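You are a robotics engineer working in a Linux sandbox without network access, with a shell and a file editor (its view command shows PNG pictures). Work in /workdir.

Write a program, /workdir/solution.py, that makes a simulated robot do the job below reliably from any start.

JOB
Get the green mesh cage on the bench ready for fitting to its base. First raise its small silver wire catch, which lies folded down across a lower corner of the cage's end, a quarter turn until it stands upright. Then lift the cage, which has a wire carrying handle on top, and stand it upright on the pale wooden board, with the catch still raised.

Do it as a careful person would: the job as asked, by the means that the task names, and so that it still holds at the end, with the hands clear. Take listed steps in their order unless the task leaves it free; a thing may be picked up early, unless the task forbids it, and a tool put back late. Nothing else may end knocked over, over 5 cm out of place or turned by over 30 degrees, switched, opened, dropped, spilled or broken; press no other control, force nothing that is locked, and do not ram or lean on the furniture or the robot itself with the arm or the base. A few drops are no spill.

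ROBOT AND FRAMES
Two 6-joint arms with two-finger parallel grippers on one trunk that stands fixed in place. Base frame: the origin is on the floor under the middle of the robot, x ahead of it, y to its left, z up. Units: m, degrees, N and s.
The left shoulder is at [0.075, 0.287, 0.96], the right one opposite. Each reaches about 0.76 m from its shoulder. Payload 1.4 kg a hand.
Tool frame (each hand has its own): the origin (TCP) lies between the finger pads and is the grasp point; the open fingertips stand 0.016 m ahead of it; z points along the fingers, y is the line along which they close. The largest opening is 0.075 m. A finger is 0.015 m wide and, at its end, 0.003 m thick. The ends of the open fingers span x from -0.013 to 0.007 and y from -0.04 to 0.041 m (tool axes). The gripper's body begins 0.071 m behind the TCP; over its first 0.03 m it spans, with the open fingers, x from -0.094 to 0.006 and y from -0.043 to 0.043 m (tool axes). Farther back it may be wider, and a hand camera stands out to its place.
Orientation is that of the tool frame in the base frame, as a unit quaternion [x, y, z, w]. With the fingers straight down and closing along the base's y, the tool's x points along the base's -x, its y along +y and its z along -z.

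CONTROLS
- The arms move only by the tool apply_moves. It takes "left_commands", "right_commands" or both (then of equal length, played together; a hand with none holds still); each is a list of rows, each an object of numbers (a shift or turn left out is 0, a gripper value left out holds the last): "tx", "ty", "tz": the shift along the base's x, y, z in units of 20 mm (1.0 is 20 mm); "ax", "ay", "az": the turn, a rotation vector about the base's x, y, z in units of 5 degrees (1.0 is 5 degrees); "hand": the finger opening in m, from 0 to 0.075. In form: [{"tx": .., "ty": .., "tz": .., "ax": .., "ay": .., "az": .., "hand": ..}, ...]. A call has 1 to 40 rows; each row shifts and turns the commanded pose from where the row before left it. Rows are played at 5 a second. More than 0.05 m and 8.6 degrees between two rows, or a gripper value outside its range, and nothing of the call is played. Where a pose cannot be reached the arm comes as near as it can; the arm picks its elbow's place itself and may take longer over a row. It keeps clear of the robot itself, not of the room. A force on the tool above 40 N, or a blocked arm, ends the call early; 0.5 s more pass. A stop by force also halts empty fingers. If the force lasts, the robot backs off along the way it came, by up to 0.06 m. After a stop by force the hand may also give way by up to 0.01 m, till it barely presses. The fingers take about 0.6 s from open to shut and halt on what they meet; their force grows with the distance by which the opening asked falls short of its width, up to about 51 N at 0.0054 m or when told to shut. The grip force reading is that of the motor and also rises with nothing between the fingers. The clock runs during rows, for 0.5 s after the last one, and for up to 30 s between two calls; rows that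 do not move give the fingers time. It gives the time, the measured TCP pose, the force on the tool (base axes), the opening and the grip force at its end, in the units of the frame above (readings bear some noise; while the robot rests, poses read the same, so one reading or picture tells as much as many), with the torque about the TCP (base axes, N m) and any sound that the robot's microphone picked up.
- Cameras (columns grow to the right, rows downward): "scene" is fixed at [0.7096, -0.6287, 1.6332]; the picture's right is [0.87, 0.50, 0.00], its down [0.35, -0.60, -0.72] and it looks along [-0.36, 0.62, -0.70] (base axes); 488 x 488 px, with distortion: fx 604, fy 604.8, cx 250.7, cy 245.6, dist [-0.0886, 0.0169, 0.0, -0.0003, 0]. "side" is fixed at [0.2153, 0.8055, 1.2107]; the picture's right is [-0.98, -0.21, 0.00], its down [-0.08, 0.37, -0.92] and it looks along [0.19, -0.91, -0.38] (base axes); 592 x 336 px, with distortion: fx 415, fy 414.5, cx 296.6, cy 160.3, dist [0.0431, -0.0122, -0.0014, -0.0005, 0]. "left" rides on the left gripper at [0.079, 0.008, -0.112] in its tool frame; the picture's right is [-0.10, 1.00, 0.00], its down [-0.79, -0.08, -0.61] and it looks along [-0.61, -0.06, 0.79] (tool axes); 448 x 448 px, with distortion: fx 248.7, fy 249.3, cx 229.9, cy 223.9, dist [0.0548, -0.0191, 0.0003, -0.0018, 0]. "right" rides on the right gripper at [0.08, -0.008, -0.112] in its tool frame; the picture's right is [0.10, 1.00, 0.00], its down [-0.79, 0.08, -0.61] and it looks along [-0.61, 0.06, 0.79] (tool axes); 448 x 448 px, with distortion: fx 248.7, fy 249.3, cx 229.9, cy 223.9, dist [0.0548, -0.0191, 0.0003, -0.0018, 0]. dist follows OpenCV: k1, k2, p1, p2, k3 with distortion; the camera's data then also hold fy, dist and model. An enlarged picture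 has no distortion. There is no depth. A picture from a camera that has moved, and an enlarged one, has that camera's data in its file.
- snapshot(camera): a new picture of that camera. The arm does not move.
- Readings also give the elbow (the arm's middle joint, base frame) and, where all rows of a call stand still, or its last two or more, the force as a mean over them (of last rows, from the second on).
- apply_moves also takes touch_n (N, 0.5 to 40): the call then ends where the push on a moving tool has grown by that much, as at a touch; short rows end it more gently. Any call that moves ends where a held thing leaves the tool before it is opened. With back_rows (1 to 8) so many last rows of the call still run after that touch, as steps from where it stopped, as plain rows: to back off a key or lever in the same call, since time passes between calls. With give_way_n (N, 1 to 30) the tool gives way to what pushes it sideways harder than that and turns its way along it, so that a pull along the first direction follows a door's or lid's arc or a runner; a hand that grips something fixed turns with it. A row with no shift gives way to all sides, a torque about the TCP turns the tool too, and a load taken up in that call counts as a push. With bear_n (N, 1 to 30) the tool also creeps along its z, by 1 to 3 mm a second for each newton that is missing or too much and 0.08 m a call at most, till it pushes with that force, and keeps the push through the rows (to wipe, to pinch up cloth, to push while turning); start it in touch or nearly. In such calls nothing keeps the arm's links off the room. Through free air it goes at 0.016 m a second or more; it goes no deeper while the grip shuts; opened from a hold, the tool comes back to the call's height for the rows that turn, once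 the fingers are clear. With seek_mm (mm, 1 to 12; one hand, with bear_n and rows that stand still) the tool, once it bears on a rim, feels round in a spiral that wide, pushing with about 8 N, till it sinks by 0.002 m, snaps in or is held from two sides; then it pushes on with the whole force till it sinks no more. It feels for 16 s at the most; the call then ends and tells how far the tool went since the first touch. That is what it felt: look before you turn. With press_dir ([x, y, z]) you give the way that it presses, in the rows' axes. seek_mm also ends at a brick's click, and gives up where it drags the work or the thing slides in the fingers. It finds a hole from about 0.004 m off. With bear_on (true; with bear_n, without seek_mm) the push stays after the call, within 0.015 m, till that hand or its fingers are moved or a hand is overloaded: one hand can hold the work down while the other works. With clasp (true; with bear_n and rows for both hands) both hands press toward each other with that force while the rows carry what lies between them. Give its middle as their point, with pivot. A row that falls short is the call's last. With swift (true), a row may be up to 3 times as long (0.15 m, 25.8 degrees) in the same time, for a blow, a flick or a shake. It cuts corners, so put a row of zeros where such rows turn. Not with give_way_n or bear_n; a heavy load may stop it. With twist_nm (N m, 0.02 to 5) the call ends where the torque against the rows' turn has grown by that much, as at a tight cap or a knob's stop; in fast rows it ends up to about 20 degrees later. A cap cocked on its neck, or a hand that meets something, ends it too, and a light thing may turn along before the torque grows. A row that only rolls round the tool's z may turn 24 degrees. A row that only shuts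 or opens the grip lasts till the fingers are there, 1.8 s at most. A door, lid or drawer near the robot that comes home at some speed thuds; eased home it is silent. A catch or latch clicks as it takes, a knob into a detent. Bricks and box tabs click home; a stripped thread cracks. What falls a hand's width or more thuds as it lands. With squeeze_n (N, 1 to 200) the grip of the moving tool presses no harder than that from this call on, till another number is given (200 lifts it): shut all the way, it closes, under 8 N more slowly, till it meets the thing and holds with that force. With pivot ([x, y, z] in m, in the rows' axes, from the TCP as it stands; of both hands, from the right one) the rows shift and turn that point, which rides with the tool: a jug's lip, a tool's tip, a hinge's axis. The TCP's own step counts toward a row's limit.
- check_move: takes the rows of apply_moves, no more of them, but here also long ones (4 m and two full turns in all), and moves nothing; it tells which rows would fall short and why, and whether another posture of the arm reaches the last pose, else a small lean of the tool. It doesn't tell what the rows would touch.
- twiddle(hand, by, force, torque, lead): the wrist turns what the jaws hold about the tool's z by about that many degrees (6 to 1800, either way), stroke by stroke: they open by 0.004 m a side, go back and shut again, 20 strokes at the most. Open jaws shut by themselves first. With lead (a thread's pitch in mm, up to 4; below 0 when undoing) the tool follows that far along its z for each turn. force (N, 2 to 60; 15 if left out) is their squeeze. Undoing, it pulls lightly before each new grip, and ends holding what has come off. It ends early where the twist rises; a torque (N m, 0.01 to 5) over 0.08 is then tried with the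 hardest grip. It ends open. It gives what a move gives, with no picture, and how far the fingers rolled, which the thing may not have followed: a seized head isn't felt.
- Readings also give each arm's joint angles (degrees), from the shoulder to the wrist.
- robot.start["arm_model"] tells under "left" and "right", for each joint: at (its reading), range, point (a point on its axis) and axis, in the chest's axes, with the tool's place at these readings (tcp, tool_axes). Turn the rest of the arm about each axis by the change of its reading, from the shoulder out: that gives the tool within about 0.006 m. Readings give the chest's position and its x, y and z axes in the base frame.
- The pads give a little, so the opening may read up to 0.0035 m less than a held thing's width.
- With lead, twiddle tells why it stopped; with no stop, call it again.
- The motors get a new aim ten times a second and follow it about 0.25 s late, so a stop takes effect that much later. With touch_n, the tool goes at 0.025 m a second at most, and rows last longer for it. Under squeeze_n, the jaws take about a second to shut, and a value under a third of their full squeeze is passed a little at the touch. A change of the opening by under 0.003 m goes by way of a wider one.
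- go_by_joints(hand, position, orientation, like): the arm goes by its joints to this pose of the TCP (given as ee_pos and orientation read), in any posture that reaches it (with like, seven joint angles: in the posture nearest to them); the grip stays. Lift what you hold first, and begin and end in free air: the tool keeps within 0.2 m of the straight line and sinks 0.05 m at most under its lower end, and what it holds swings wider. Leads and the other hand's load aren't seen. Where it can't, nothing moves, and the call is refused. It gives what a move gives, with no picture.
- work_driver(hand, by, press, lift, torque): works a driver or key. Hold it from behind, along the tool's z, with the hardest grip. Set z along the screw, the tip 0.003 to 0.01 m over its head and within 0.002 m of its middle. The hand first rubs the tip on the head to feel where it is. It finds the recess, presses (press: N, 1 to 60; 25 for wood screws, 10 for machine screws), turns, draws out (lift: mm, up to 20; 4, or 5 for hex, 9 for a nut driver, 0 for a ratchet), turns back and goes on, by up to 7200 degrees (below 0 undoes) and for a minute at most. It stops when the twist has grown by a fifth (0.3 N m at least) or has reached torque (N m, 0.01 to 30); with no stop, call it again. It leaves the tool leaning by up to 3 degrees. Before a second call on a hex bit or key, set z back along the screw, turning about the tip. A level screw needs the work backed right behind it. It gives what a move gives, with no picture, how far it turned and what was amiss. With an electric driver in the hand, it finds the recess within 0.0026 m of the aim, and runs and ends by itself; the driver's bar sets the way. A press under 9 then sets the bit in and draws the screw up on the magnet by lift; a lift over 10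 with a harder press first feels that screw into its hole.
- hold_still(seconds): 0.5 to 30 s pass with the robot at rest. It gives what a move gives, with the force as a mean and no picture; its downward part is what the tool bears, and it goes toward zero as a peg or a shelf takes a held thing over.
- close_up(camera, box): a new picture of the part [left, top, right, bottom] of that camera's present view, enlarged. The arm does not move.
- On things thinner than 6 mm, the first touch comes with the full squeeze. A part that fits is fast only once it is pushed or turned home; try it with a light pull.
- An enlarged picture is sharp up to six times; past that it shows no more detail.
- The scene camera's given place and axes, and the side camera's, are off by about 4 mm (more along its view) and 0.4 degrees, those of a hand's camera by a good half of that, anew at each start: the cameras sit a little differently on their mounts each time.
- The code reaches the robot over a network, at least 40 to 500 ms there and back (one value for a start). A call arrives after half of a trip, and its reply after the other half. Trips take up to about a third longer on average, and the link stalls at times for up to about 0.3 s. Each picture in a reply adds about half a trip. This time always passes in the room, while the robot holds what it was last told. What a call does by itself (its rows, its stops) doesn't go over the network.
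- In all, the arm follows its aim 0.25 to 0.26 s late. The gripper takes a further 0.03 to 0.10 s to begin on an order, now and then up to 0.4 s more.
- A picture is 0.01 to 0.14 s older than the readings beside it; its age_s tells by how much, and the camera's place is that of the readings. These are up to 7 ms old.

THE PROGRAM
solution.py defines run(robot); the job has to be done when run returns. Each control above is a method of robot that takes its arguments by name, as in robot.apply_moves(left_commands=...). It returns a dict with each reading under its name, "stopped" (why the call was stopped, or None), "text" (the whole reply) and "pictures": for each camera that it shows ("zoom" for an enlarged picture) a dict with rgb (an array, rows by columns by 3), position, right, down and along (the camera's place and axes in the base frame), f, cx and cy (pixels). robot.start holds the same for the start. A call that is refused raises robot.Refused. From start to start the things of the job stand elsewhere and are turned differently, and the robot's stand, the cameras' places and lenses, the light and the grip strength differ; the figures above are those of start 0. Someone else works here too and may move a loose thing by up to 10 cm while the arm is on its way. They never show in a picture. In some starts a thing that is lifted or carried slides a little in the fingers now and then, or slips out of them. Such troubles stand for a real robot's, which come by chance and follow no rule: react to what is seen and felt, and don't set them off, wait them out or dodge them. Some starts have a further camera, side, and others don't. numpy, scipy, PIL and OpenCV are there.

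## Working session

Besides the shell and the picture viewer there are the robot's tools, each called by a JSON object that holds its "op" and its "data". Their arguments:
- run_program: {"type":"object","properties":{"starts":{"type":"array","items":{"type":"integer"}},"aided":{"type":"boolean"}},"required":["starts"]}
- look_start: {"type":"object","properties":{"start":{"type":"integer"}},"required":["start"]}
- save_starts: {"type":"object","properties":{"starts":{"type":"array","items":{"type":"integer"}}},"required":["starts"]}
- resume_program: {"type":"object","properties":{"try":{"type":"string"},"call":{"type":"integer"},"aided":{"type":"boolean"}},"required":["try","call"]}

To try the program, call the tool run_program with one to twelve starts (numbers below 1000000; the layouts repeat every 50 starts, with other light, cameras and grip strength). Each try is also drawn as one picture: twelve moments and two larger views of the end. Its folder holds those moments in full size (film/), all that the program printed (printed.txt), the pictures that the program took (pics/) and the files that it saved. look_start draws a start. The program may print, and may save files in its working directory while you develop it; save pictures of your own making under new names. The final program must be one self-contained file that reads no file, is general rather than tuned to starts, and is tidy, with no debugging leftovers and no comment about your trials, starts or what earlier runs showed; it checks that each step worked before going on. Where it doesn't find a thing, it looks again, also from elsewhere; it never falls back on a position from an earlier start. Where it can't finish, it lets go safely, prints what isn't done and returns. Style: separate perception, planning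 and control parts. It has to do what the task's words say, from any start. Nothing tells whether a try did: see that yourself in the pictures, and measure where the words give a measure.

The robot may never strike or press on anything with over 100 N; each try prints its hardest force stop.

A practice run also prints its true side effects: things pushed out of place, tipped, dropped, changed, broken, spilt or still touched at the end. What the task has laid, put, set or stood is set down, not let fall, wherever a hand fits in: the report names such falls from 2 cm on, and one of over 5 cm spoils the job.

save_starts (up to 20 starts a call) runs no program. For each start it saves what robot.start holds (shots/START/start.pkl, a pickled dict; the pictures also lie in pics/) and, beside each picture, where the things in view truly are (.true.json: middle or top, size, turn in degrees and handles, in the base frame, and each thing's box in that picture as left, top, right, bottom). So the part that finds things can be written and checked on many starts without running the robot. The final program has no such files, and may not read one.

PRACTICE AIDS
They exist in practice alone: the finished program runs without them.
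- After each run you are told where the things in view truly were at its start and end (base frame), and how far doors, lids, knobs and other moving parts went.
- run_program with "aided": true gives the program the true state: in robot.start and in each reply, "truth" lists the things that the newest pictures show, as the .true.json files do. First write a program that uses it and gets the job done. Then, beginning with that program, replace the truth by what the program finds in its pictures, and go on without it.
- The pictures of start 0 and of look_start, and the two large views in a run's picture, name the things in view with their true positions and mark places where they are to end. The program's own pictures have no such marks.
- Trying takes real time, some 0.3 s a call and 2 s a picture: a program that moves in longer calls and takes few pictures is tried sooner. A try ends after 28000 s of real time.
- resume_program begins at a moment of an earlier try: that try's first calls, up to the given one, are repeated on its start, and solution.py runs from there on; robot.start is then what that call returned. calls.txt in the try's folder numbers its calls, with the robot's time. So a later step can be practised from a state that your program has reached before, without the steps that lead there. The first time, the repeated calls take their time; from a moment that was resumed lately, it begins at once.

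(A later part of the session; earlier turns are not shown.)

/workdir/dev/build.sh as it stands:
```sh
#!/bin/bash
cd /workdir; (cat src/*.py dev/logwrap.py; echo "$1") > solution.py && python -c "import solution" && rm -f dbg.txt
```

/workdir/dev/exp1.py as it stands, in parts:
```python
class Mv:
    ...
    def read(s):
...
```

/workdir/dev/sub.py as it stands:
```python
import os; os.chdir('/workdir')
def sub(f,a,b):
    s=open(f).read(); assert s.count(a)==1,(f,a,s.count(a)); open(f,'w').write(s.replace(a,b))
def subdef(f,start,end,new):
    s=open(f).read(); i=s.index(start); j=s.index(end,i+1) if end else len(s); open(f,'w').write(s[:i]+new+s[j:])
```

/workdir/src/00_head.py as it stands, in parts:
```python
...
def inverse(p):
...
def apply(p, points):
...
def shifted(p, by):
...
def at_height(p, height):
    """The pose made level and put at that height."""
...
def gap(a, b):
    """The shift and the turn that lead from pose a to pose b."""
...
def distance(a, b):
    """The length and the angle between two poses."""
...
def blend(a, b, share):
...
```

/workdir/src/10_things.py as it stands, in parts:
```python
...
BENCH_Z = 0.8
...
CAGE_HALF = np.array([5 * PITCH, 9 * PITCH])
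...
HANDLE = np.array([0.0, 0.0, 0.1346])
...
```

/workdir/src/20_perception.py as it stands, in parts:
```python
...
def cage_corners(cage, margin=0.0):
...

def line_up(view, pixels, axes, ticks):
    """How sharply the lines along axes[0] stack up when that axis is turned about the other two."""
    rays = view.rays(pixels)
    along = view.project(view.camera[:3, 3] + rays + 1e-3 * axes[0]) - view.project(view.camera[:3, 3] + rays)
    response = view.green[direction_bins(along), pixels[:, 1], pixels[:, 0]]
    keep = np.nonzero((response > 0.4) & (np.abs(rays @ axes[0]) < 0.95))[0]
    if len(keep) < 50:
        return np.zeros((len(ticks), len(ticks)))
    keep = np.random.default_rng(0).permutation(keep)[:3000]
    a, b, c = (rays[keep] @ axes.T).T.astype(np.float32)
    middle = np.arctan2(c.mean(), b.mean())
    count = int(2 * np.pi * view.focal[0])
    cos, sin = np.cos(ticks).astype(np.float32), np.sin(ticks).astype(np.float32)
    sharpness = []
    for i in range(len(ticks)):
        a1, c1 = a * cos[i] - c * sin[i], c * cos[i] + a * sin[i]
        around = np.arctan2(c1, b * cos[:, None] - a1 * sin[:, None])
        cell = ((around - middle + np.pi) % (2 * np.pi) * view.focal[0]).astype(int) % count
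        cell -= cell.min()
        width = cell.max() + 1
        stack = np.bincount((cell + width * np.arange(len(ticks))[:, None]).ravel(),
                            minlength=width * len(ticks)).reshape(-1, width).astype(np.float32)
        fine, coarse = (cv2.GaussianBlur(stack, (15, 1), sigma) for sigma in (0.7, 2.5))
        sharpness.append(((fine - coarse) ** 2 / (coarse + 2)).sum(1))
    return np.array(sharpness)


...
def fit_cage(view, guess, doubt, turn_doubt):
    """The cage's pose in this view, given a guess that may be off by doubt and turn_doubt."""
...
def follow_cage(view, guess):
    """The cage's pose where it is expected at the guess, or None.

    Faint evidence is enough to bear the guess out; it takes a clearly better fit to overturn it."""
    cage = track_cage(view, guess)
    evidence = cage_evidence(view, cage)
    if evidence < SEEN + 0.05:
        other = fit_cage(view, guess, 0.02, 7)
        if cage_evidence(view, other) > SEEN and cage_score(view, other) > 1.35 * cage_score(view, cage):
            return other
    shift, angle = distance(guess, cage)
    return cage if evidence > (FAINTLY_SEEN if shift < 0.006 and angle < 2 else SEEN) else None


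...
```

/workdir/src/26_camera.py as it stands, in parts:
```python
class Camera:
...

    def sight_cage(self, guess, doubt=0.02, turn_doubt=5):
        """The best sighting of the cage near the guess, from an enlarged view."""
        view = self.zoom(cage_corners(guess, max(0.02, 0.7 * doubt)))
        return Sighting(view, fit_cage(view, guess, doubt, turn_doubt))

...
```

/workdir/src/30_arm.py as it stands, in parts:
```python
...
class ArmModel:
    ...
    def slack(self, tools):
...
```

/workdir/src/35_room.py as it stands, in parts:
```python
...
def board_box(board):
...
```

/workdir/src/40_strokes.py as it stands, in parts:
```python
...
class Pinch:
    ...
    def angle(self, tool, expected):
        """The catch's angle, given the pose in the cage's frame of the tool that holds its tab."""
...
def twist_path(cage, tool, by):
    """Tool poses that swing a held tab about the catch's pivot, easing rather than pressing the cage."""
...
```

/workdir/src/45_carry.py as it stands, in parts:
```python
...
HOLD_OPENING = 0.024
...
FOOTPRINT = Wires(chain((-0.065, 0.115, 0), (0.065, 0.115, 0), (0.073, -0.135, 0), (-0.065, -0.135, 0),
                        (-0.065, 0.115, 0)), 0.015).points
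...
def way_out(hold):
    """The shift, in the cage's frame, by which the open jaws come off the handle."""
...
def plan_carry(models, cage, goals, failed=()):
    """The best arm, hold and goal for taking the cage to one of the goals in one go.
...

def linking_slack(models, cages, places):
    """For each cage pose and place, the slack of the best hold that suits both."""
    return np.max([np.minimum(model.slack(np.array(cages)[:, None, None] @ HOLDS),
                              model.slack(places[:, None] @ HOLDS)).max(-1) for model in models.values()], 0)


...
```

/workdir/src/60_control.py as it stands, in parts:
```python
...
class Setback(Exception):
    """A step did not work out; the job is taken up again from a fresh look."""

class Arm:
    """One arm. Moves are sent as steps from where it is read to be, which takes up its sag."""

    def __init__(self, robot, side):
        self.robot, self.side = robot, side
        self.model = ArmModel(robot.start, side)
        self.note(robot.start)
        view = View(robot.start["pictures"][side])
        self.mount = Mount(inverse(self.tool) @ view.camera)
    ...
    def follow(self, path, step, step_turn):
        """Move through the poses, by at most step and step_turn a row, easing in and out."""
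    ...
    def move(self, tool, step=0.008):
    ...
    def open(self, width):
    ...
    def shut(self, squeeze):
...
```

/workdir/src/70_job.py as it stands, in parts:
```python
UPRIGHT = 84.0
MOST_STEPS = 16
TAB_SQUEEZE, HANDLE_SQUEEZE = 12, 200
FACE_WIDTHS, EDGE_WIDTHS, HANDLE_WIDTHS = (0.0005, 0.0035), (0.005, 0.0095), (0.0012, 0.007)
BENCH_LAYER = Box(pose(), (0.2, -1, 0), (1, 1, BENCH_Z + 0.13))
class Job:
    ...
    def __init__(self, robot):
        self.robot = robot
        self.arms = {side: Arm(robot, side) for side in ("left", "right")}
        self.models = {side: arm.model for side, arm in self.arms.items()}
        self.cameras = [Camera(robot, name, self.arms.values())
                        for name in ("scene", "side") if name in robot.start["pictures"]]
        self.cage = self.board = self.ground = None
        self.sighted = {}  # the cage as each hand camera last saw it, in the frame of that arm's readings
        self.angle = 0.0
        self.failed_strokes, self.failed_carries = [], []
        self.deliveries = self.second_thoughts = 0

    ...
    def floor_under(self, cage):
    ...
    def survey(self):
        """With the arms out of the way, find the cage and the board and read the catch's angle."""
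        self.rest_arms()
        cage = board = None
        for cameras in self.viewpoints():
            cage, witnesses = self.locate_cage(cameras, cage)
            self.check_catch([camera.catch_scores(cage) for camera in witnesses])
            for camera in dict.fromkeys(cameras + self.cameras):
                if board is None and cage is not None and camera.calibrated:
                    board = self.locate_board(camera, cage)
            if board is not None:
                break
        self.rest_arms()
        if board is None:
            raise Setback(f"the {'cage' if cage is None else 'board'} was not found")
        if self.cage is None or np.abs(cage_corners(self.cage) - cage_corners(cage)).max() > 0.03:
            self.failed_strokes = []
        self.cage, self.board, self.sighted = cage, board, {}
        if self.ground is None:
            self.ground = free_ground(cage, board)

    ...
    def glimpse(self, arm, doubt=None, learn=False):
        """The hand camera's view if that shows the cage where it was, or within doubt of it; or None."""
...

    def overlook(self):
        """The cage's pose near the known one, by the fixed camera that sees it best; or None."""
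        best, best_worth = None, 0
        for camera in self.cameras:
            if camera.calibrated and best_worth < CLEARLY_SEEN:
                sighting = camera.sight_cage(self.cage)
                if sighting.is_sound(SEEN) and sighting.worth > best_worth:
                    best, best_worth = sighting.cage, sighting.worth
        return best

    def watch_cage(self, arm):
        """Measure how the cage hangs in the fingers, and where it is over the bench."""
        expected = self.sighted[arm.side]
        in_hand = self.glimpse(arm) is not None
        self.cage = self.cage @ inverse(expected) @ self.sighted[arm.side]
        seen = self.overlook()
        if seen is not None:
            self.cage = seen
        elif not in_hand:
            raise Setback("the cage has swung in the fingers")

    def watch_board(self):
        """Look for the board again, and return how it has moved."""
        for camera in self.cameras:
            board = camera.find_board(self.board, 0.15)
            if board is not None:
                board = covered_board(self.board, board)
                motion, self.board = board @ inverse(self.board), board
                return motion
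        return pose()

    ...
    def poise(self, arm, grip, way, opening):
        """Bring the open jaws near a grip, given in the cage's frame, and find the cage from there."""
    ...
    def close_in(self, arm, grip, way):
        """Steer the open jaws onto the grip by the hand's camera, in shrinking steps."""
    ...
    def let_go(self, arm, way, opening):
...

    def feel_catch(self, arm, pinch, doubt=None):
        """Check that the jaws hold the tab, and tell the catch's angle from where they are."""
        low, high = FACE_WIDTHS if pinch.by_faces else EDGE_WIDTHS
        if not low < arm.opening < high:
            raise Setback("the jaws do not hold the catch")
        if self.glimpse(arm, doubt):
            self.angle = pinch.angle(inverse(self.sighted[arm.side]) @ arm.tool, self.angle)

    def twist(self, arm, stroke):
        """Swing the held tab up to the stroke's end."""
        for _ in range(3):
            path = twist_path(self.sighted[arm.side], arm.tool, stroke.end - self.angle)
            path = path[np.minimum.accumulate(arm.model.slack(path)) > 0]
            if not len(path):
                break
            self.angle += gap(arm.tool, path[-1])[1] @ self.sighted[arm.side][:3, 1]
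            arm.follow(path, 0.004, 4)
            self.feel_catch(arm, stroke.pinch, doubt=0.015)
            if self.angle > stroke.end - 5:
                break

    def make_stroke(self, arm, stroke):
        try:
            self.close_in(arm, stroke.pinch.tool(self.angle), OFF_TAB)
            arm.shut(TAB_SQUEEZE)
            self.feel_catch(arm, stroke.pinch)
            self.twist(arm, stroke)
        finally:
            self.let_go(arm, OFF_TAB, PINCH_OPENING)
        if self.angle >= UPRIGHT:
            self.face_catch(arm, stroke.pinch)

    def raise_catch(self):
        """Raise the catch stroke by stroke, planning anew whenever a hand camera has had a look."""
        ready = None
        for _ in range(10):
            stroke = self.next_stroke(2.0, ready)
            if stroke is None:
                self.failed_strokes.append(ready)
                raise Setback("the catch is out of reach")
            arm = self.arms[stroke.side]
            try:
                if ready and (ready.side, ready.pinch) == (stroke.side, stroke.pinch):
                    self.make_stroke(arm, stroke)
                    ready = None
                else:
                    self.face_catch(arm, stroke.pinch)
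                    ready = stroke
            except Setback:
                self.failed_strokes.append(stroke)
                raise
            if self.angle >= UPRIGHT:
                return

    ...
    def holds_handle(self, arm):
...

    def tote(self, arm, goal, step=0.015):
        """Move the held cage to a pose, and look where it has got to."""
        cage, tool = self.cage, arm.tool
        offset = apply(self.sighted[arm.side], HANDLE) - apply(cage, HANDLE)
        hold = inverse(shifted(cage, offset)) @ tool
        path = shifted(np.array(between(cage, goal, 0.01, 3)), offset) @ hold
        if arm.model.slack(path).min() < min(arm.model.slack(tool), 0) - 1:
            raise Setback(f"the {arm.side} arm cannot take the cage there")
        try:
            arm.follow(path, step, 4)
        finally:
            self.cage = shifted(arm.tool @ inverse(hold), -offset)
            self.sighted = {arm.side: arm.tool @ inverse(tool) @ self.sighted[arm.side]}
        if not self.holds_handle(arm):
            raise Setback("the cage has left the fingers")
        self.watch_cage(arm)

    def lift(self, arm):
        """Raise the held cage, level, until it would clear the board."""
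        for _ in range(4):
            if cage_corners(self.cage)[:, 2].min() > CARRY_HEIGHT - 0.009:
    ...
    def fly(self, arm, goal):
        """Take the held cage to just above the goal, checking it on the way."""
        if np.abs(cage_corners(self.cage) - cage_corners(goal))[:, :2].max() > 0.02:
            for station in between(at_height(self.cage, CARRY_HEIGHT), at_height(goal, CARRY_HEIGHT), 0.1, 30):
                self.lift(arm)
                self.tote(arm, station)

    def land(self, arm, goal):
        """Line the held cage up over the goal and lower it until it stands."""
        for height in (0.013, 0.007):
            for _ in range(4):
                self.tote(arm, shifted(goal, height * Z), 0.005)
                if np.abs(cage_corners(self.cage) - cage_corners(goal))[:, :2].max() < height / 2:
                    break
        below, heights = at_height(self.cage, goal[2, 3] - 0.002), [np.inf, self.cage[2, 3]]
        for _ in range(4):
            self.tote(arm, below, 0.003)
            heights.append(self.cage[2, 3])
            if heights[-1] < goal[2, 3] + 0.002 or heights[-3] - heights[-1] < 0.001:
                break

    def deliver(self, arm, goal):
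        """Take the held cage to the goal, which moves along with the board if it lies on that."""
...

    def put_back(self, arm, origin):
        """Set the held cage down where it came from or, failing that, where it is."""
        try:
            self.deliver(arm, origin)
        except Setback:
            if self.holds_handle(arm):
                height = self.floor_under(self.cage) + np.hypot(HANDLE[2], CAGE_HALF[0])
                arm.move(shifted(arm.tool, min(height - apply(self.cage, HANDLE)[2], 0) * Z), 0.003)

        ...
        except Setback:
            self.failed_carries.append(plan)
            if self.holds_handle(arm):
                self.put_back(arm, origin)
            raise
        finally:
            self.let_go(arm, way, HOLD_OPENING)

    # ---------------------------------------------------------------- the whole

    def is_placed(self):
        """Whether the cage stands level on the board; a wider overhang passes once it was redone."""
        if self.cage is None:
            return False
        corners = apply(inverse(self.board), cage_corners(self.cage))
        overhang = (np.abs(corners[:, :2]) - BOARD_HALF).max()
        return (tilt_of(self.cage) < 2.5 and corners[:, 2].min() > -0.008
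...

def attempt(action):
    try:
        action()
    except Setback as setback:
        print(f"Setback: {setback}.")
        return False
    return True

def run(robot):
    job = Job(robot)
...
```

```bash
cd /workdir && cat > /tmp/e.py <<'E'
exec(open('/workdir/dev/sub.py').read())
J='src/70_job.py'
sub(J,'TAB_SQUEEZE, HANDLE_SQUEEZE = 12, 200','TAB_SQUEEZE, HANDLE_SQUEEZE = 20, 200')
sub(J,'(0.005, 0.0095)','(0.004, 0.0095)')
sub(J,'(0.0005, 0.0035), (0.004','(0.0004, 0.0035), (0.004')
subdef(J,'    def twist(','    def make_stroke','''    def twist(self, arm, stroke):
        """Swing the held tab up to the stroke's end, checking the grip after each part of the way."""
        for _ in range(5):
            rest = stroke.end - self.angle
            path = twist_path(self.sighted[arm.side], arm.tool, rest / (abs(rest) // 40 + 1))
            path = path[np.minimum.accumulate(arm.model.slack(path)) > 0]
            if not len(path):
                break
            expected = self.angle + gap(arm.tool, path[-1])[1] @ self.sighted[arm.side][:3, 1]
            arm.follow(path, 0.004, 4)
            self.feel_catch(arm, stroke.pinch, expected, doubt=0.015)
            if self.angle > stroke.end - 5:
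                break

''')
subdef(J,'    def feel_catch(','    def twist','''    def feel_catch(self, arm, pinch, expected, doubt=None):
        """Check that the jaws hold the tab, and tell the catch's angle from where they are."""
        low, high = FACE_WIDTHS if pinch.by_faces else EDGE_WIDTHS
        if not low < arm.opening < high:
            raise Setback("the jaws do not hold the catch")
        self.angle = expected
        if self.glimpse(arm, doubt):
            self.angle = pinch.angle(inverse(self.sighted[arm.side]) @ arm.tool, expected)

''')
sub(J,'self.feel_catch(arm, stroke.pinch)\n','self.feel_catch(arm, stroke.pinch, self.angle)\n')
sub(J,'''            if stroke is None:
                self.failed_strokes.append(ready)
                raise Setback("the catch is out of reach")
''','''            if stroke is None:
                break
''')
sub(J,'''            if self.angle >= UPRIGHT:
                return

''','''            if self.angle >= UPRIGHT:
                return
        self.failed_strokes.append(ready)
        raise Setback("the catch is out of reach")

''')
sub('src/20_perception.py','other = fit_cage(view, guess, 0.02, 7)','other = fit_cage(view, guess, 0.03, 14)')
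subdef(J,'    def watch_cage(','    def watch_board','''    def watch_cage(self, arm):
        """Measure how the cage hangs in the fingers, and where it is over the bench."""
        expected = self.sighted[arm.side]
        in_hand = self.glimpse(arm) is not None
        guess = self.cage = self.cage @ inverse(expected) @ self.sighted[arm.side]
        seen = self.overlook() if in_hand else self.overlook(0.04, 20)
        if seen is not None:
            self.cage = seen
        if not in_hand:
            self.sighted[arm.side] = expected @ inverse(guess) @ self.cage
            if seen is None:
                raise Setback("the cage has swung in the fingers")

''')
sub(J,'def overlook(self):','def overlook(self, doubt=0.02, turn_doubt=5):')
sub(J,'camera.sight_cage(self.cage)','camera.sight_cage(self.cage, doubt, turn_doubt)')
sub('src/26_camera.py','def sight_cage(self, guess, doubt=0.02, turn_doubt=5):','def sight_cage(self, guess, doubt, turn_doubt):')
sub(J,'''    def tote(self, arm, goal, step=0.015):''','''    def handle_in_jaws(self, arm):
        return apply(inverse(arm.tool) @ self.sighted[arm.side], HANDLE)

    def tote(self, arm, goal, step=0.015):''')
sub(J,'''            raise Setback("the cage has left the fingers")
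        self.watch_cage(arm)
''','''            raise Setback("the cage has left the fingers")
        self.watch_cage(arm)
        if np.linalg.norm(self.handle_in_jaws(arm) - self.gripped_at) > 0.011:
            self.gripped_at = self.handle_in_jaws(arm)
            raise Setback("the cage has slid in the fingers")
''')
sub(J,'''        self.angle = 0.0
''','''        self.gripped_at = None  # where the handle lay between the jaws, in the tool frame
        self.angle = 0.0
''')
subdef(J,'    def put_back(','    # ---------------------------------------------------------------- the whole','''    def put_down(self, arm, origin, goal):
        """Set the held cage down at the nearest fit place, where it came from or, at worst, where it is."""
        for place in (nearest_refuge(self.cage, self.board, origin, goal), origin):
            if not self.holds_handle(arm) or attempt(self.deliver, arm, place):
                return
        if self.holds_handle(arm):
            height = self.floor_under(self.cage) + np.hypot(HANDLE[2], CAGE_HALF[0])
            arm.move(shifted(arm.tool, min(height - apply(self.cage, HANDLE)[2], 0) * Z), 0.003)

    def carry(self, goal):
        """Take the cage by its handle and stand it at the goal."""
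        plan = plan_carry(self.models, self.cage, [goal], self.failed_carries)
        arm, way, origin = self.arms[plan.side], way_out(plan.hold), self.cage
        try:
            self.poise(arm, plan.hold, way, HOLD_OPENING)
            self.close_in(arm, plan.hold, way)
            arm.shut(HANDLE_SQUEEZE)
            if not self.holds_handle(arm):
                raise Setback("the jaws do not hold the handle")
            self.gripped_at = self.handle_in_jaws(arm)
            self.watch_cage(arm)
            self.lift(arm)
            self.deliver(arm, goal)
        except Setback:
            self.failed_carries.append(plan)
            self.put_down(arm, origin, goal)
            raise
        finally:
            self.let_go(arm, way, HOLD_OPENING)

''')
subdef(J,'def attempt(','def run(','')
sub('src/60_control.py','class Arm:','''def attempt(action, *arguments):
    """Whether the action went through without a setback."""
    try:
        action(*arguments)
    except Setback as setback:
        print(f"Setback: {setback}.")
        return False
    return True


class Arm:''')
sub('src/45_carry.py','def linking_slack(','''def nearest_refuge(cage, board, origin, goal):
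    """The nearest place to stand a carried cage: its goal, or one on the way back that is off the board."""
    way_back = [blend(at_height(cage, BENCH_Z), at_height(origin, BENCH_Z), share) for share in np.linspace(0, 1, 15)]
    places = [place for place in way_back if board_box(board).distance(apply(place, FOOTPRINT)).min() > 0.02]
    return min(places + [origin, goal], key=lambda place: corner_gap(place, cage))


def linking_slack(''')
sub('src/20_perception.py','def line_up(','''def corner_gap(cage, other):
    """How far apart two poses of the cage are over the bench, at the corner where that is most."""
    return np.abs(cage_corners(cage) - cage_corners(other))[:, :2].max()


def line_up(''')
sub(J,'np.abs(cage_corners(self.cage) - cage_corners(cage)).max() > 0.03','corner_gap(self.cage, cage) > 0.03')
sub(J,'np.abs(cage_corners(self.cage) - cage_corners(goal))[:, :2].max() > 0.02','corner_gap(self.cage, goal) > 0.02')
sub(J,'np.abs(cage_corners(self.cage) - cage_corners(goal))[:, :2].max() < height / 2','corner_gap(self.cage, goal) < height / 2')
E
python /tmp/e.py && dev/build.sh && awk 'length>118' src/*.py; grep -h "o0.00[01]" runs/01[5-8]*/dbg.txt | grep -o "o0.00[01][0-9]*" | sort | uniq -c; python - <<'E'
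import pickle,glob
import collections
c=collections.Counter()
for f in sorted(glob.glob('/workdir/runs/01[2-8]*/log.pkl'))[::4]:
    for n,k,r in pickle.load(open(f,'rb')):
        for s in('left','right'):
            o=r.get(s+'_opening',1)
            if o<0.0009: c[(f[14:26],o)]+=1
print(c)
E
```

```text
      3 o0.0009
      2 o0.001
      7 o0.0011
     15 o0.0012
     10 o0.0013
     14 o0.0014
     27 o0.0015
      7 o0.0016
     10 o0.0019
Counter({('012_start0/l', 0.0): 1, ('014_start15/', 0.0): 1, ('016_start52/', 0.0): 1})
```

```bash
cd /workdir && cat > /tmp/e.py <<'E'
exec(open('/workdir/dev/sub.py').read())
J='src/70_job.py'
sub(J,'arm, way, origin = self.arms[plan.side], way_out(plan.hold), self.cage','arm, way, origin, board = self.arms[plan.side], way_out(plan.hold), self.cage, self.board')
sub(J,'self.put_down(arm, origin, goal)','self.put_down(arm, origin, goal if np.allclose(board, self.board) else origin)')
E
python /tmp/e.py && dev/build.sh
```

```text
(no output)
```

{"op": "run_program", "data": {"starts": [107,101,110,102,118,113,111,112,114,115,116,119], "aided": true}}

```text
start 107: the program ran to its end; ended at 387 s after 179 calls; force stops 0; side effects: none; picture: runs/019_start107/film.png
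truly, at the start (base frame, m): green cage catch middle [0.633, -0.038, 0.83], turned to -0.0 degrees (shut 0.0, open 90.0); mesh cage middle [0.514, -0.092, 0.869], turned 93.0 degrees; cage base board middle [0.522, 0.125, 0.807], turned 7.0 degrees; green cage flap middle [0.63, -0.091, 0.852], turned to -0.0 degrees (shut 0.0, open 230.0)
truly, at the end (base frame, m): green cage catch middle [0.625, -0.042, 0.83], turned to -0.0 degrees (shut 0.0, open 90.0); mesh cage middle [0.507, -0.096, 0.869], turned 93.0 degrees; cage base board middle [0.522, 0.125, 0.807], turned 7.0 degrees
truly, parts that move: green cage catch turns from 0 (shut) to 90 (open) degrees: -0 at the start, -0 to -0 on the way, -0 at the end; green cage flap turns from 0 (shut) to 230 (open) degrees: -0 at the start, -0 to 0.6 on the way, 0 at the end
The catch is out of reach where the cage stands; turning the cage to face an arm.
Setback: the cage has slid in the fingers.
The catch is out of reach where the cage stands; turning the cage to face an arm.
Setback: no arm can carry the cage from where it stands.
The catch is out of reach where the cage stands; turning the cage to face an arm.
Setback: no arm can carry the cage from where it stands.
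The catch is out of reach where the cage stands; turning the cage to face an arm.
Setback: no arm can carry the cage from where it stands.
The catch is out of reach where the cage stands; turning the cage to face an arm.
Setback: no arm can carry the cage from where it stands.
The catch is out of reach where the cage stands; turning the cage to face an arm.
Setback: no arm can carry the cage from where it stands.
The catch is out of reach where the cage stands; turning the cage to face an arm.
Setback: no arm can carry the cage from where it stands.
The catch is out of reach where the cage stands; turning the cage to face an arm.
Setback: no arm can carry the cage from where it stands.
The catch is out of reach where the cage stands; turning the cage to face an arm.
Setback: no arm can carry the cage from where it stands.
The catch is out of reach where the cage stands; turning the cage to face an arm.
Setback: no arm can carry the cage from where it stands.
The catch is out of reach where the cage stands; turning the cage to face an arm.
Setback: no arm can carry the cage from where it stands.
The catch is out of reach where the cage stands; turning the cage to face an arm.
Setback: no arm can carry the cage from where it stands.
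The catch is out of reach where the cage stands; turning the cage to face an arm.
Setback: no arm can carry the cage from where it stands.
The catch is out of reach where the cage stands; turning the cage to face an arm.
Setback: no arm can carry the cage from where it stands.
The catch is out of reach where the cage stands; turning the cage to face an arm.
Setback: no arm can carry the cage from where it stands.
The catch is out of reach where the cage stands; turning the cage to face an arm.
Setback: no arm can carry the cage from where it stands.
Not done: the catch is not raised; the cage does not stand on the board.

start 101: the program ran to its end; ended at 234 s after 130 calls; force stops 0; side effects: none; picture: runs/019_start101/film.png
truly, at the start (base frame, m): green cage catch middle [0.444, -0.251, 0.83], turned to -0.0 degrees (shut 0.0, open 90.0); mesh cage middle [0.415, -0.124, 0.869], turned -9.0 degrees; cage base board middle [0.426, 0.234, 0.807], turned -107.0 degrees; green cage flap middle [0.394, -0.238, 0.852], turned to -0.0 degrees (shut 0.0, open 230.0); bottle cap middle [0.689, -0.331, 0.995], turned -70.0 degrees; water bottle middle [0.689, -0.331, 0.899], turned -70.0 degrees; wire frame middle [0.713, -0.331, 0.808], turned -92.0 degrees; wire frame middle [0.717, -0.33, 0.812], turned -92.0 degrees; wire frame middle [0.713, -0.327, 0.801], turned -91.0 degrees; wire frame middle [0.721, -0.327, 0.81], turned -84.0 degrees; wire frame middle [0.723, -0.322, 0.814], turned -84.0 degrees; wire frame middle [0.718, -0.332, 0.805], turned -91.0 degrees; wire frame middle [0.72, -0.32, 0.803], turned -84.0 degrees; wire frame middle [0.725, -0.328, 0.807], turned -84.0 degrees
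truly, at the end (base frame, m): green cage catch middle [0.456, 0.097, 0.861], turned to 90.0 degrees (shut 0.0, open 90.0); mesh cage middle [0.43, 0.231, 0.884], turned -17.0 degrees; cage base board middle [0.426, 0.234, 0.807], turned -107.0 degrees
truly, parts that move: green cage catch turns from 0 (shut) to 90 (open) degrees: -0 at the start, -0 to 90 on the way, 90 at the end; green cage flap turns from 0 (shut) to 230 (open) degrees: -0 at the start, -0 to 0.4 on the way, -0 at the end; long-nose pliers handle turns from 0 (shut) to 30 (open) degrees: 0 at the start, 0 to 0 on the way, 0 at the end
Done: the catch is raised and the cage is on the board.

start 110: the program ran to its end; ended at 337 s after 179 calls; force stops 0; side effects: none; picture: runs/019_start110/film.png
truly, at the start (base frame, m): green cage catch middle [0.432, -0.224, 0.83], turned to -0.0 degrees (shut 0.0, open 90.0); mesh cage middle [0.385, -0.102, 0.869], turned -1.0 degrees; cage base board middle [0.449, 0.156, 0.807], turned 92.0 degrees; green cage flap middle [0.38, -0.218, 0.852], turned to -0.0 degrees (shut 0.0, open 230.0); bottle cap middle [0.689, -0.331, 0.995], turned -70.0 degrees; water bottle middle [0.689, -0.331, 0.899], turned -70.0 degrees; wire frame middle [0.713, -0.331, 0.808], turned -92.0 degrees; wire frame middle [0.717, -0.33, 0.812], turned -92.0 degrees; wire frame middle [0.713, -0.327, 0.801], turned -91.0 degrees; wire frame middle [0.721, -0.327, 0.81], turned -84.0 degrees; wire frame middle [0.723, -0.322, 0.814], turned -84.0 degrees; wire frame middle [0.718, -0.332, 0.805], turned -91.0 degrees; wire frame middle [0.72, -0.32, 0.803], turned -84.0 degrees; wire frame middle [0.725, -0.328, 0.807], turned -84.0 degrees
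truly, at the end (base frame, m): green cage catch middle [0.523, 0.036, 0.861], turned to 90.0 degrees (shut 0.0, open 90.0); mesh cage middle [0.454, 0.155, 0.884], turned 2.0 degrees; cage base board middle [0.449, 0.156, 0.807], turned 92.0 degrees
truly, parts that move: green cage catch turns from 0 (shut) to 90 (open) degrees: -0 at the start, -0 to 90 on the way, 90 at the end; green cage flap turns from 0 (shut) to 230 (open) degrees: -0 at the start, -0 to 0.7 on the way, -0 at the end; long-nose pliers handle turns from 0 (shut) to 30 (open) degrees: 0 at the start, 0 to 0 on the way, 0 at the end
The catch is out of reach where the cage stands; turning the cage to face an arm.
Setback: the cage is not where it was.
The catch is out of reach where the cage stands; turning the cage to face an arm.
Done: the catch is raised and the cage is on the board.

start 102: the program ran to its end; ended at 376 s after 173 calls; force stops 0; side effects: none; picture: runs/019_start102/film.png
truly, at the start (base frame, m): green cage catch middle [0.445, -0.167, 0.83], turned to -0.0 degrees (shut 0.0, open 90.0); mesh cage middle [0.391, -0.048, 0.869], turned 3.0 degrees; cage base board middle [0.461, 0.305, 0.807], turned 91.0 degrees; green cage flap middle [0.392, -0.164, 0.852], turned to -0.0 degrees (shut 0.0, open 230.0); bottle cap middle [0.689, -0.281, 0.995], turned -70.0 degrees; water bottle middle [0.689, -0.281, 0.899], turned -70.0 degrees
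truly, at the end (base frame, m): green cage catch middle [0.531, 0.184, 0.861], turned to 90.0 degrees (shut 0.0, open 90.0); mesh cage middle [0.465, 0.304, 0.884], turned 1.0 degrees; cage base board middle [0.461, 0.305, 0.807], turned 91.0 degrees
truly, parts that move: green cage catch turns from 0 (shut) to 90 (open) degrees: -0 at the start, -0 to 90 on the way, 90 at the end; green cage flap turns from 0 (shut) to 230 (open) degrees: -0 at the start, -0 to 0.6 on the way, -0 at the end; long-nose pliers handle turns from 0 (shut) to 30 (open) degrees: 0 at the start, 0 to 0 on the way, 0 at the end
The catch is out of reach where the cage stands; turning the cage to face an arm.
Done: the catch is raised and the cage is on the board.

start 118: the program ran to its end; ended at 339 s after 190 calls; force stops 0; side effects: none; picture: runs/019_start118/film.png
truly, at the start (base frame, m): green cage catch middle [0.356, -0.052, 0.83], turned to -0.0 degrees (shut 0.0, open 90.0); mesh cage middle [0.485, -0.067, 0.869], turned -118.0 degrees; cage base board middle [0.57, 0.169, 0.807], turned 171.0 degrees; green cage flap middle [0.385, -0.009, 0.852], turned to -0.0 degrees (shut 0.0, open 230.0)
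truly, at the end (base frame, m): green cage catch middle [0.44, 0.122, 0.861], turned to 90.0 degrees (shut 0.0, open 90.0); mesh cage middle [0.57, 0.166, 0.884], turned -100.0 degrees; cage base board middle [0.57, 0.169, 0.807], turned 171.0 degrees
truly, parts that move: green cage catch turns from 0 (shut) to 90 (open) degrees: -0 at the start, -0 to 90 on the way, 90 at the end; green cage flap turns from 0 (shut) to 230 (open) degrees: -0 at the start, -0 to 1 on the way, 0 at the end; long-nose pliers handle turns from 0 (shut) to 30 (open) degrees: 0 at the start, 0 to 0 on the way, 0 at the end
The catch is out of reach where the cage stands; turning the cage to face an arm.
Setback: the cage is not where it was.
Done: the catch is raised and the cage is on the board.

start 113: the program ran to its end; ended at 274 s after 138 calls; force stops 0; side effects: none; picture: runs/019_start113/film.png
truly, at the start (base frame, m): green cage catch middle [0.348, -0.097, 0.83], turned to -0.0 degrees (shut 0.0, open 90.0); mesh cage middle [0.47, -0.143, 0.869], turned -132.0 degrees; cage base board middle [0.535, 0.102, 0.807], turned 7.0 degrees; green cage flap middle [0.387, -0.063, 0.852], turned to -0.0 degrees (shut 0.0, open 230.0)
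truly, at the end (base frame, m): green cage catch middle [0.421, 0.019, 0.861], turned to 90.0 degrees (shut 0.0, open 90.0); mesh cage middle [0.532, 0.1, 0.884], turned -82.0 degrees; cage base board middle [0.535, 0.102, 0.807], turned 7.0 degrees
truly, parts that move: green cage catch turns from 0 (shut) to 90 (open) degrees: -0 at the start, -0 to 90 on the way, 90 at the end; green cage flap turns from 0 (shut) to 230 (open) degrees: -0 at the start, -0 to 0.3 on the way, 0 at the end; long-nose pliers handle turns from 0 (shut) to 30 (open) degrees: 0 at the start, 0 to 0 on the way, 0 at the end
Setback: the cage is not where it was.
Done: the catch is raised and the cage is on the board.

start 111: the program ran to its end; ended at 347 s after 177 calls; force stops 0; side effects: none; picture: runs/019_start111/film.png
truly, at the start (base frame, m): green cage catch middle [0.363, -0.097, 0.83], turned to -0.0 degrees (shut 0.0, open 90.0); mesh cage middle [0.46, -0.01, 0.869], turned -70.0 degrees; cage base board middle [0.426, 0.318, 0.807], turned 107.0 degrees; green cage flap middle [0.35, -0.046, 0.852], turned to -0.0 degrees (shut 0.0, open 230.0)
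truly, at the end (base frame, m): green cage catch middle [0.528, 0.222, 0.861], turned to 90.0 degrees (shut 0.0, open 90.0); mesh cage middle [0.43, 0.318, 0.884], turned 18.0 degrees; cage base board middle [0.426, 0.318, 0.807], turned 107.0 degrees
truly, parts that move: green cage catch turns from 0 (shut) to 90 (open) degrees: -0 at the start, -0 to 90 on the way, 90 at the end; green cage flap turns from 0 (shut) to 230 (open) degrees: -0 at the start, -0 to 0.1 on the way, 0 at the end; long-nose pliers handle turns from 0 (shut) to 30 (open) degrees: 0 at the start, 0 to 0 on the way, 0 at the end
The catch is out of reach where the cage stands; turning the cage to face an arm.
Done: the catch is raised and the cage is on the board.

start 112: the program ran to its end; ended at 392 s after 188 calls; force stops 0; side effects: none; picture: runs/019_start112/film.png
truly, at the start (base frame, m): green cage catch middle [0.639, -0.173, 0.83], turned to -0.0 degrees (shut 0.0, open 90.0); mesh cage middle [0.54, -0.087, 0.869], turned 27.0 degrees; cage base board middle [0.48, 0.14, 0.807], turned 0.0 degrees; green cage flap middle [0.59, -0.192, 0.852], turned to -0.0 degrees (shut 0.0, open 230.0); bottle cap middle [0.689, -0.331, 0.995], turned -70.0 degrees; water bottle middle [0.689, -0.331, 0.899], turned -70.0 degrees; wire frame middle [0.713, -0.331, 0.808], turned -92.0 degrees; wire frame middle [0.717, -0.33, 0.812], turned -92.0 degrees; wire frame middle [0.713, -0.327, 0.801], turned -91.0 degrees; wire frame middle [0.721, -0.327, 0.81], turned -84.0 degrees; wire frame middle [0.723, -0.322, 0.814], turned -84.0 degrees; wire frame middle [0.718, -0.332, 0.805], turned -91.0 degrees; wire frame middle [0.72, -0.32, 0.803], turned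 -84.0 degrees; wire frame middle [0.725, -0.328, 0.807], turned -84.0 degrees
truly, at the end (base frame, m): green cage catch middle [0.357, 0.074, 0.861], turned to 90.0 degrees (shut 0.0, open 90.0); mesh cage middle [0.478, 0.138, 0.884], turned -90.0 degrees; cage base board middle [0.48, 0.14, 0.807], turned 0.0 degrees
truly, parts that move: green cage catch turns from 0 (shut) to 90 (open) degrees: -0 at the start, -0 to 90 on the way, 90 at the end; green cage flap turns from 0 (shut) to 230 (open) degrees: -0 at the start, -0 to 1.4 on the way, -0 at the end; long-nose pliers handle turns from 0 (shut) to 30 (open) degrees: 0 at the start, 0 to 0 on the way, 0 at the end
The catch is out of reach where the cage stands; turning the cage to face an arm.
Setback: the cage is not where it was.
The catch is out of reach where the cage stands; turning the cage to face an arm.
Setback: the right arm cannot take the cage there.
Done: the catch is raised and the cage is on the board.

start 114: the program ran to its end; ended at 512 s after 274 calls; force stops 0; side effects: none; picture: runs/019_start114/film.png
truly, at the start (base frame, m): green cage catch middle [0.301, -0.16, 0.83], turned to -0.0 degrees (shut 0.0, open 90.0); mesh cage middle [0.431, -0.146, 0.869], turned -106.0 degrees; cage base board middle [0.537, 0.157, 0.807], turned -175.0 degrees; green cage flap middle [0.32, -0.112, 0.852], turned to -0.0 degrees (shut 0.0, open 230.0); bottle cap middle [0.689, -0.281, 0.995], turned -70.0 degrees; water bottle middle [0.689, -0.281, 0.899], turned -70.0 degrees
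truly, at the end (base frame, m): green cage catch middle [0.422, 0.078, 0.861], turned to 90.0 degrees (shut 0.0, open 90.0); mesh cage middle [0.536, 0.153, 0.884], turned -85.0 degrees; cage base board middle [0.537, 0.157, 0.807], turned -175.0 degrees
truly, parts that move: green cage catch turns from 0 (shut) to 90 (open) degrees: -0 at the start, -0 to 90 on the way, 90 at the end; green cage flap turns from 0 (shut) to 230 (open) degrees: -0 at the start, -0 to 11.2 on the way, -0 at the end; long-nose pliers handle turns from 0 (shut) to 30 (open) degrees: 0 at the start, 0 to 0 on the way, 0 at the end
The catch is out of reach where the cage stands; turning the cage to face an arm.
Setback: the cage has slid in the fingers.
Setback: the left hand's camera does not see the cage where it should be.
Setback: the left arm cannot take the cage there.
Setback: the left arm cannot take the cage there.
Setback: the cage has slid in the fingers.
Done: the catch is raised and the cage is on the board.

start 115: the program ran to its end; ended at 375 s after 192 calls; force stops 0; side effects: none; picture: runs/019_start115/film.png
truly, at the start (base frame, m): green cage catch middle [0.544, -0.322, 0.83], turned to -0.0 degrees (shut 0.0, open 90.0); mesh cage middle [0.486, -0.205, 0.869], turned 5.0 degrees; cage base board middle [0.431, 0.213, 0.807], turned -86.0 degrees; green cage flap middle [0.491, -0.321, 0.852], turned to -0.0 degrees (shut 0.0, open 230.0); bottle cap middle [0.689, -0.331, 0.995], turned -70.0 degrees; water bottle middle [0.689, -0.331, 0.899], turned -70.0 degrees
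truly, at the end (base frame, m): green cage catch middle [0.355, 0.332, 0.861], turned to 90.0 degrees (shut 0.0, open 90.0); mesh cage middle [0.428, 0.216, 0.884], turned -176.0 degrees; cage base board middle [0.431, 0.213, 0.807], turned -86.0 degrees; green cage flap middle [0.424, 0.331, 0.867], turned to -0.0 degrees (shut 0.0, open 230.0)
truly, parts that move: green cage catch turns from 0 (shut) to 90 (open) degrees: -0 at the start, -0 to 90 on the way, 90 at the end; green cage flap turns from 0 (shut) to 230 (open) degrees: -0 at the start, -0 to 0.4 on the way, -0 at the end; long-nose pliers handle turns from 0 (shut) to 30 (open) degrees: 0 at the start, 0 to 0 on the way, 0 at the end
The catch is out of reach where the cage stands; turning the cage to face an arm.
Done: the catch is raised and the cage is on the board.

start 116: the program ran to its end; ended at 227 s after 124 calls; force stops 0; side effects: none; picture: runs/019_start116/film.png
truly, at the start (base frame, m): green cage catch middle [0.41, -0.08, 0.83], turned to -0.0 degrees (shut 0.0, open 90.0); mesh cage middle [0.505, -0.17, 0.869], turned -155.0 degrees; cage base board middle [0.542, 0.101, 0.807], turned -167.0 degrees; green cage flap middle [0.459, -0.063, 0.852], turned to -0.0 degrees (shut 0.0, open 230.0)
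truly, at the end (base frame, m): green cage catch middle [0.439, 0.007, 0.861], turned to 90.0 degrees (shut 0.0, open 90.0); mesh cage middle [0.541, 0.098, 0.884], turned -76.0 degrees; cage base board middle [0.542, 0.101, 0.807], turned -167.0 degrees
truly, parts that move: green cage catch turns from 0 (shut) to 90 (open) degrees: -0 at the start, -0 to 90 on the way, 90 at the end; green cage flap turns from 0 (shut) to 230 (open) degrees: -0 at the start, -0 to 0.1 on the way, -0 at the end; long-nose pliers handle turns from 0 (shut) to 30 (open) degrees: 0 at the start, 0 to 0 on the way, 0 at the end
Done: the catch is raised and the cage is on the board.

start 119: the program ran to its end; ended at 401 s after 193 calls; force stops 0; side effects: none; picture: runs/019_start119/film.png
truly, at the start (base frame, m): green cage catch middle [0.299, -0.228, 0.83], turned to -0.0 degrees (shut 0.0, open 90.0); mesh cage middle [0.421, -0.182, 0.869], turned -91.0 degrees; cage base board middle [0.425, 0.138, 0.807], turned -164.0 degrees; green cage flap middle [0.305, -0.176, 0.852], turned to -0.0 degrees (shut 0.0, open 230.0); bottle cap middle [0.689, -0.331, 0.995], turned -70.0 degrees; water bottle middle [0.689, -0.331, 0.899], turned -70.0 degrees; wire frame middle [0.713, -0.331, 0.808], turned -92.0 degrees; wire frame middle [0.717, -0.33, 0.812], turned -92.0 degrees; wire frame middle [0.713, -0.327, 0.801], turned -91.0 degrees; wire frame middle [0.721, -0.327, 0.81], turned -84.0 degrees; wire frame middle [0.723, -0.322, 0.814], turned -84.0 degrees; wire frame middle [0.718, -0.332, 0.805], turned -91.0 degrees; wire frame middle [0.72, -0.32, 0.803], turned -84.0 degrees; wire frame middle [0.725, -0.328, 0.807], turned -84.0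 degrees
truly, at the end (base frame, m): green cage catch middle [0.329, 0.034, 0.861], turned to 90.0 degrees (shut 0.0, open 90.0); mesh cage middle [0.427, 0.131, 0.884], turned -74.0 degrees; cage base board middle [0.425, 0.138, 0.807], turned -164.0 degrees
truly, parts that move: green cage catch turns from 0 (shut) to 90 (open) degrees: -0 at the start, -0 to 90 on the way, 90 at the end; green cage flap turns from 0 (shut) to 230 (open) degrees: -0 at the start, -0 to 0.2 on the way, -0 at the end; long-nose pliers handle turns from 0 (shut) to 30 (open) degrees: 0 at the start, 0 to 0 on the way, 0 at the end
The catch is out of reach where the cage stands; turning the cage to face an arm.
Done: the catch is raised and the cage is on the board.
```

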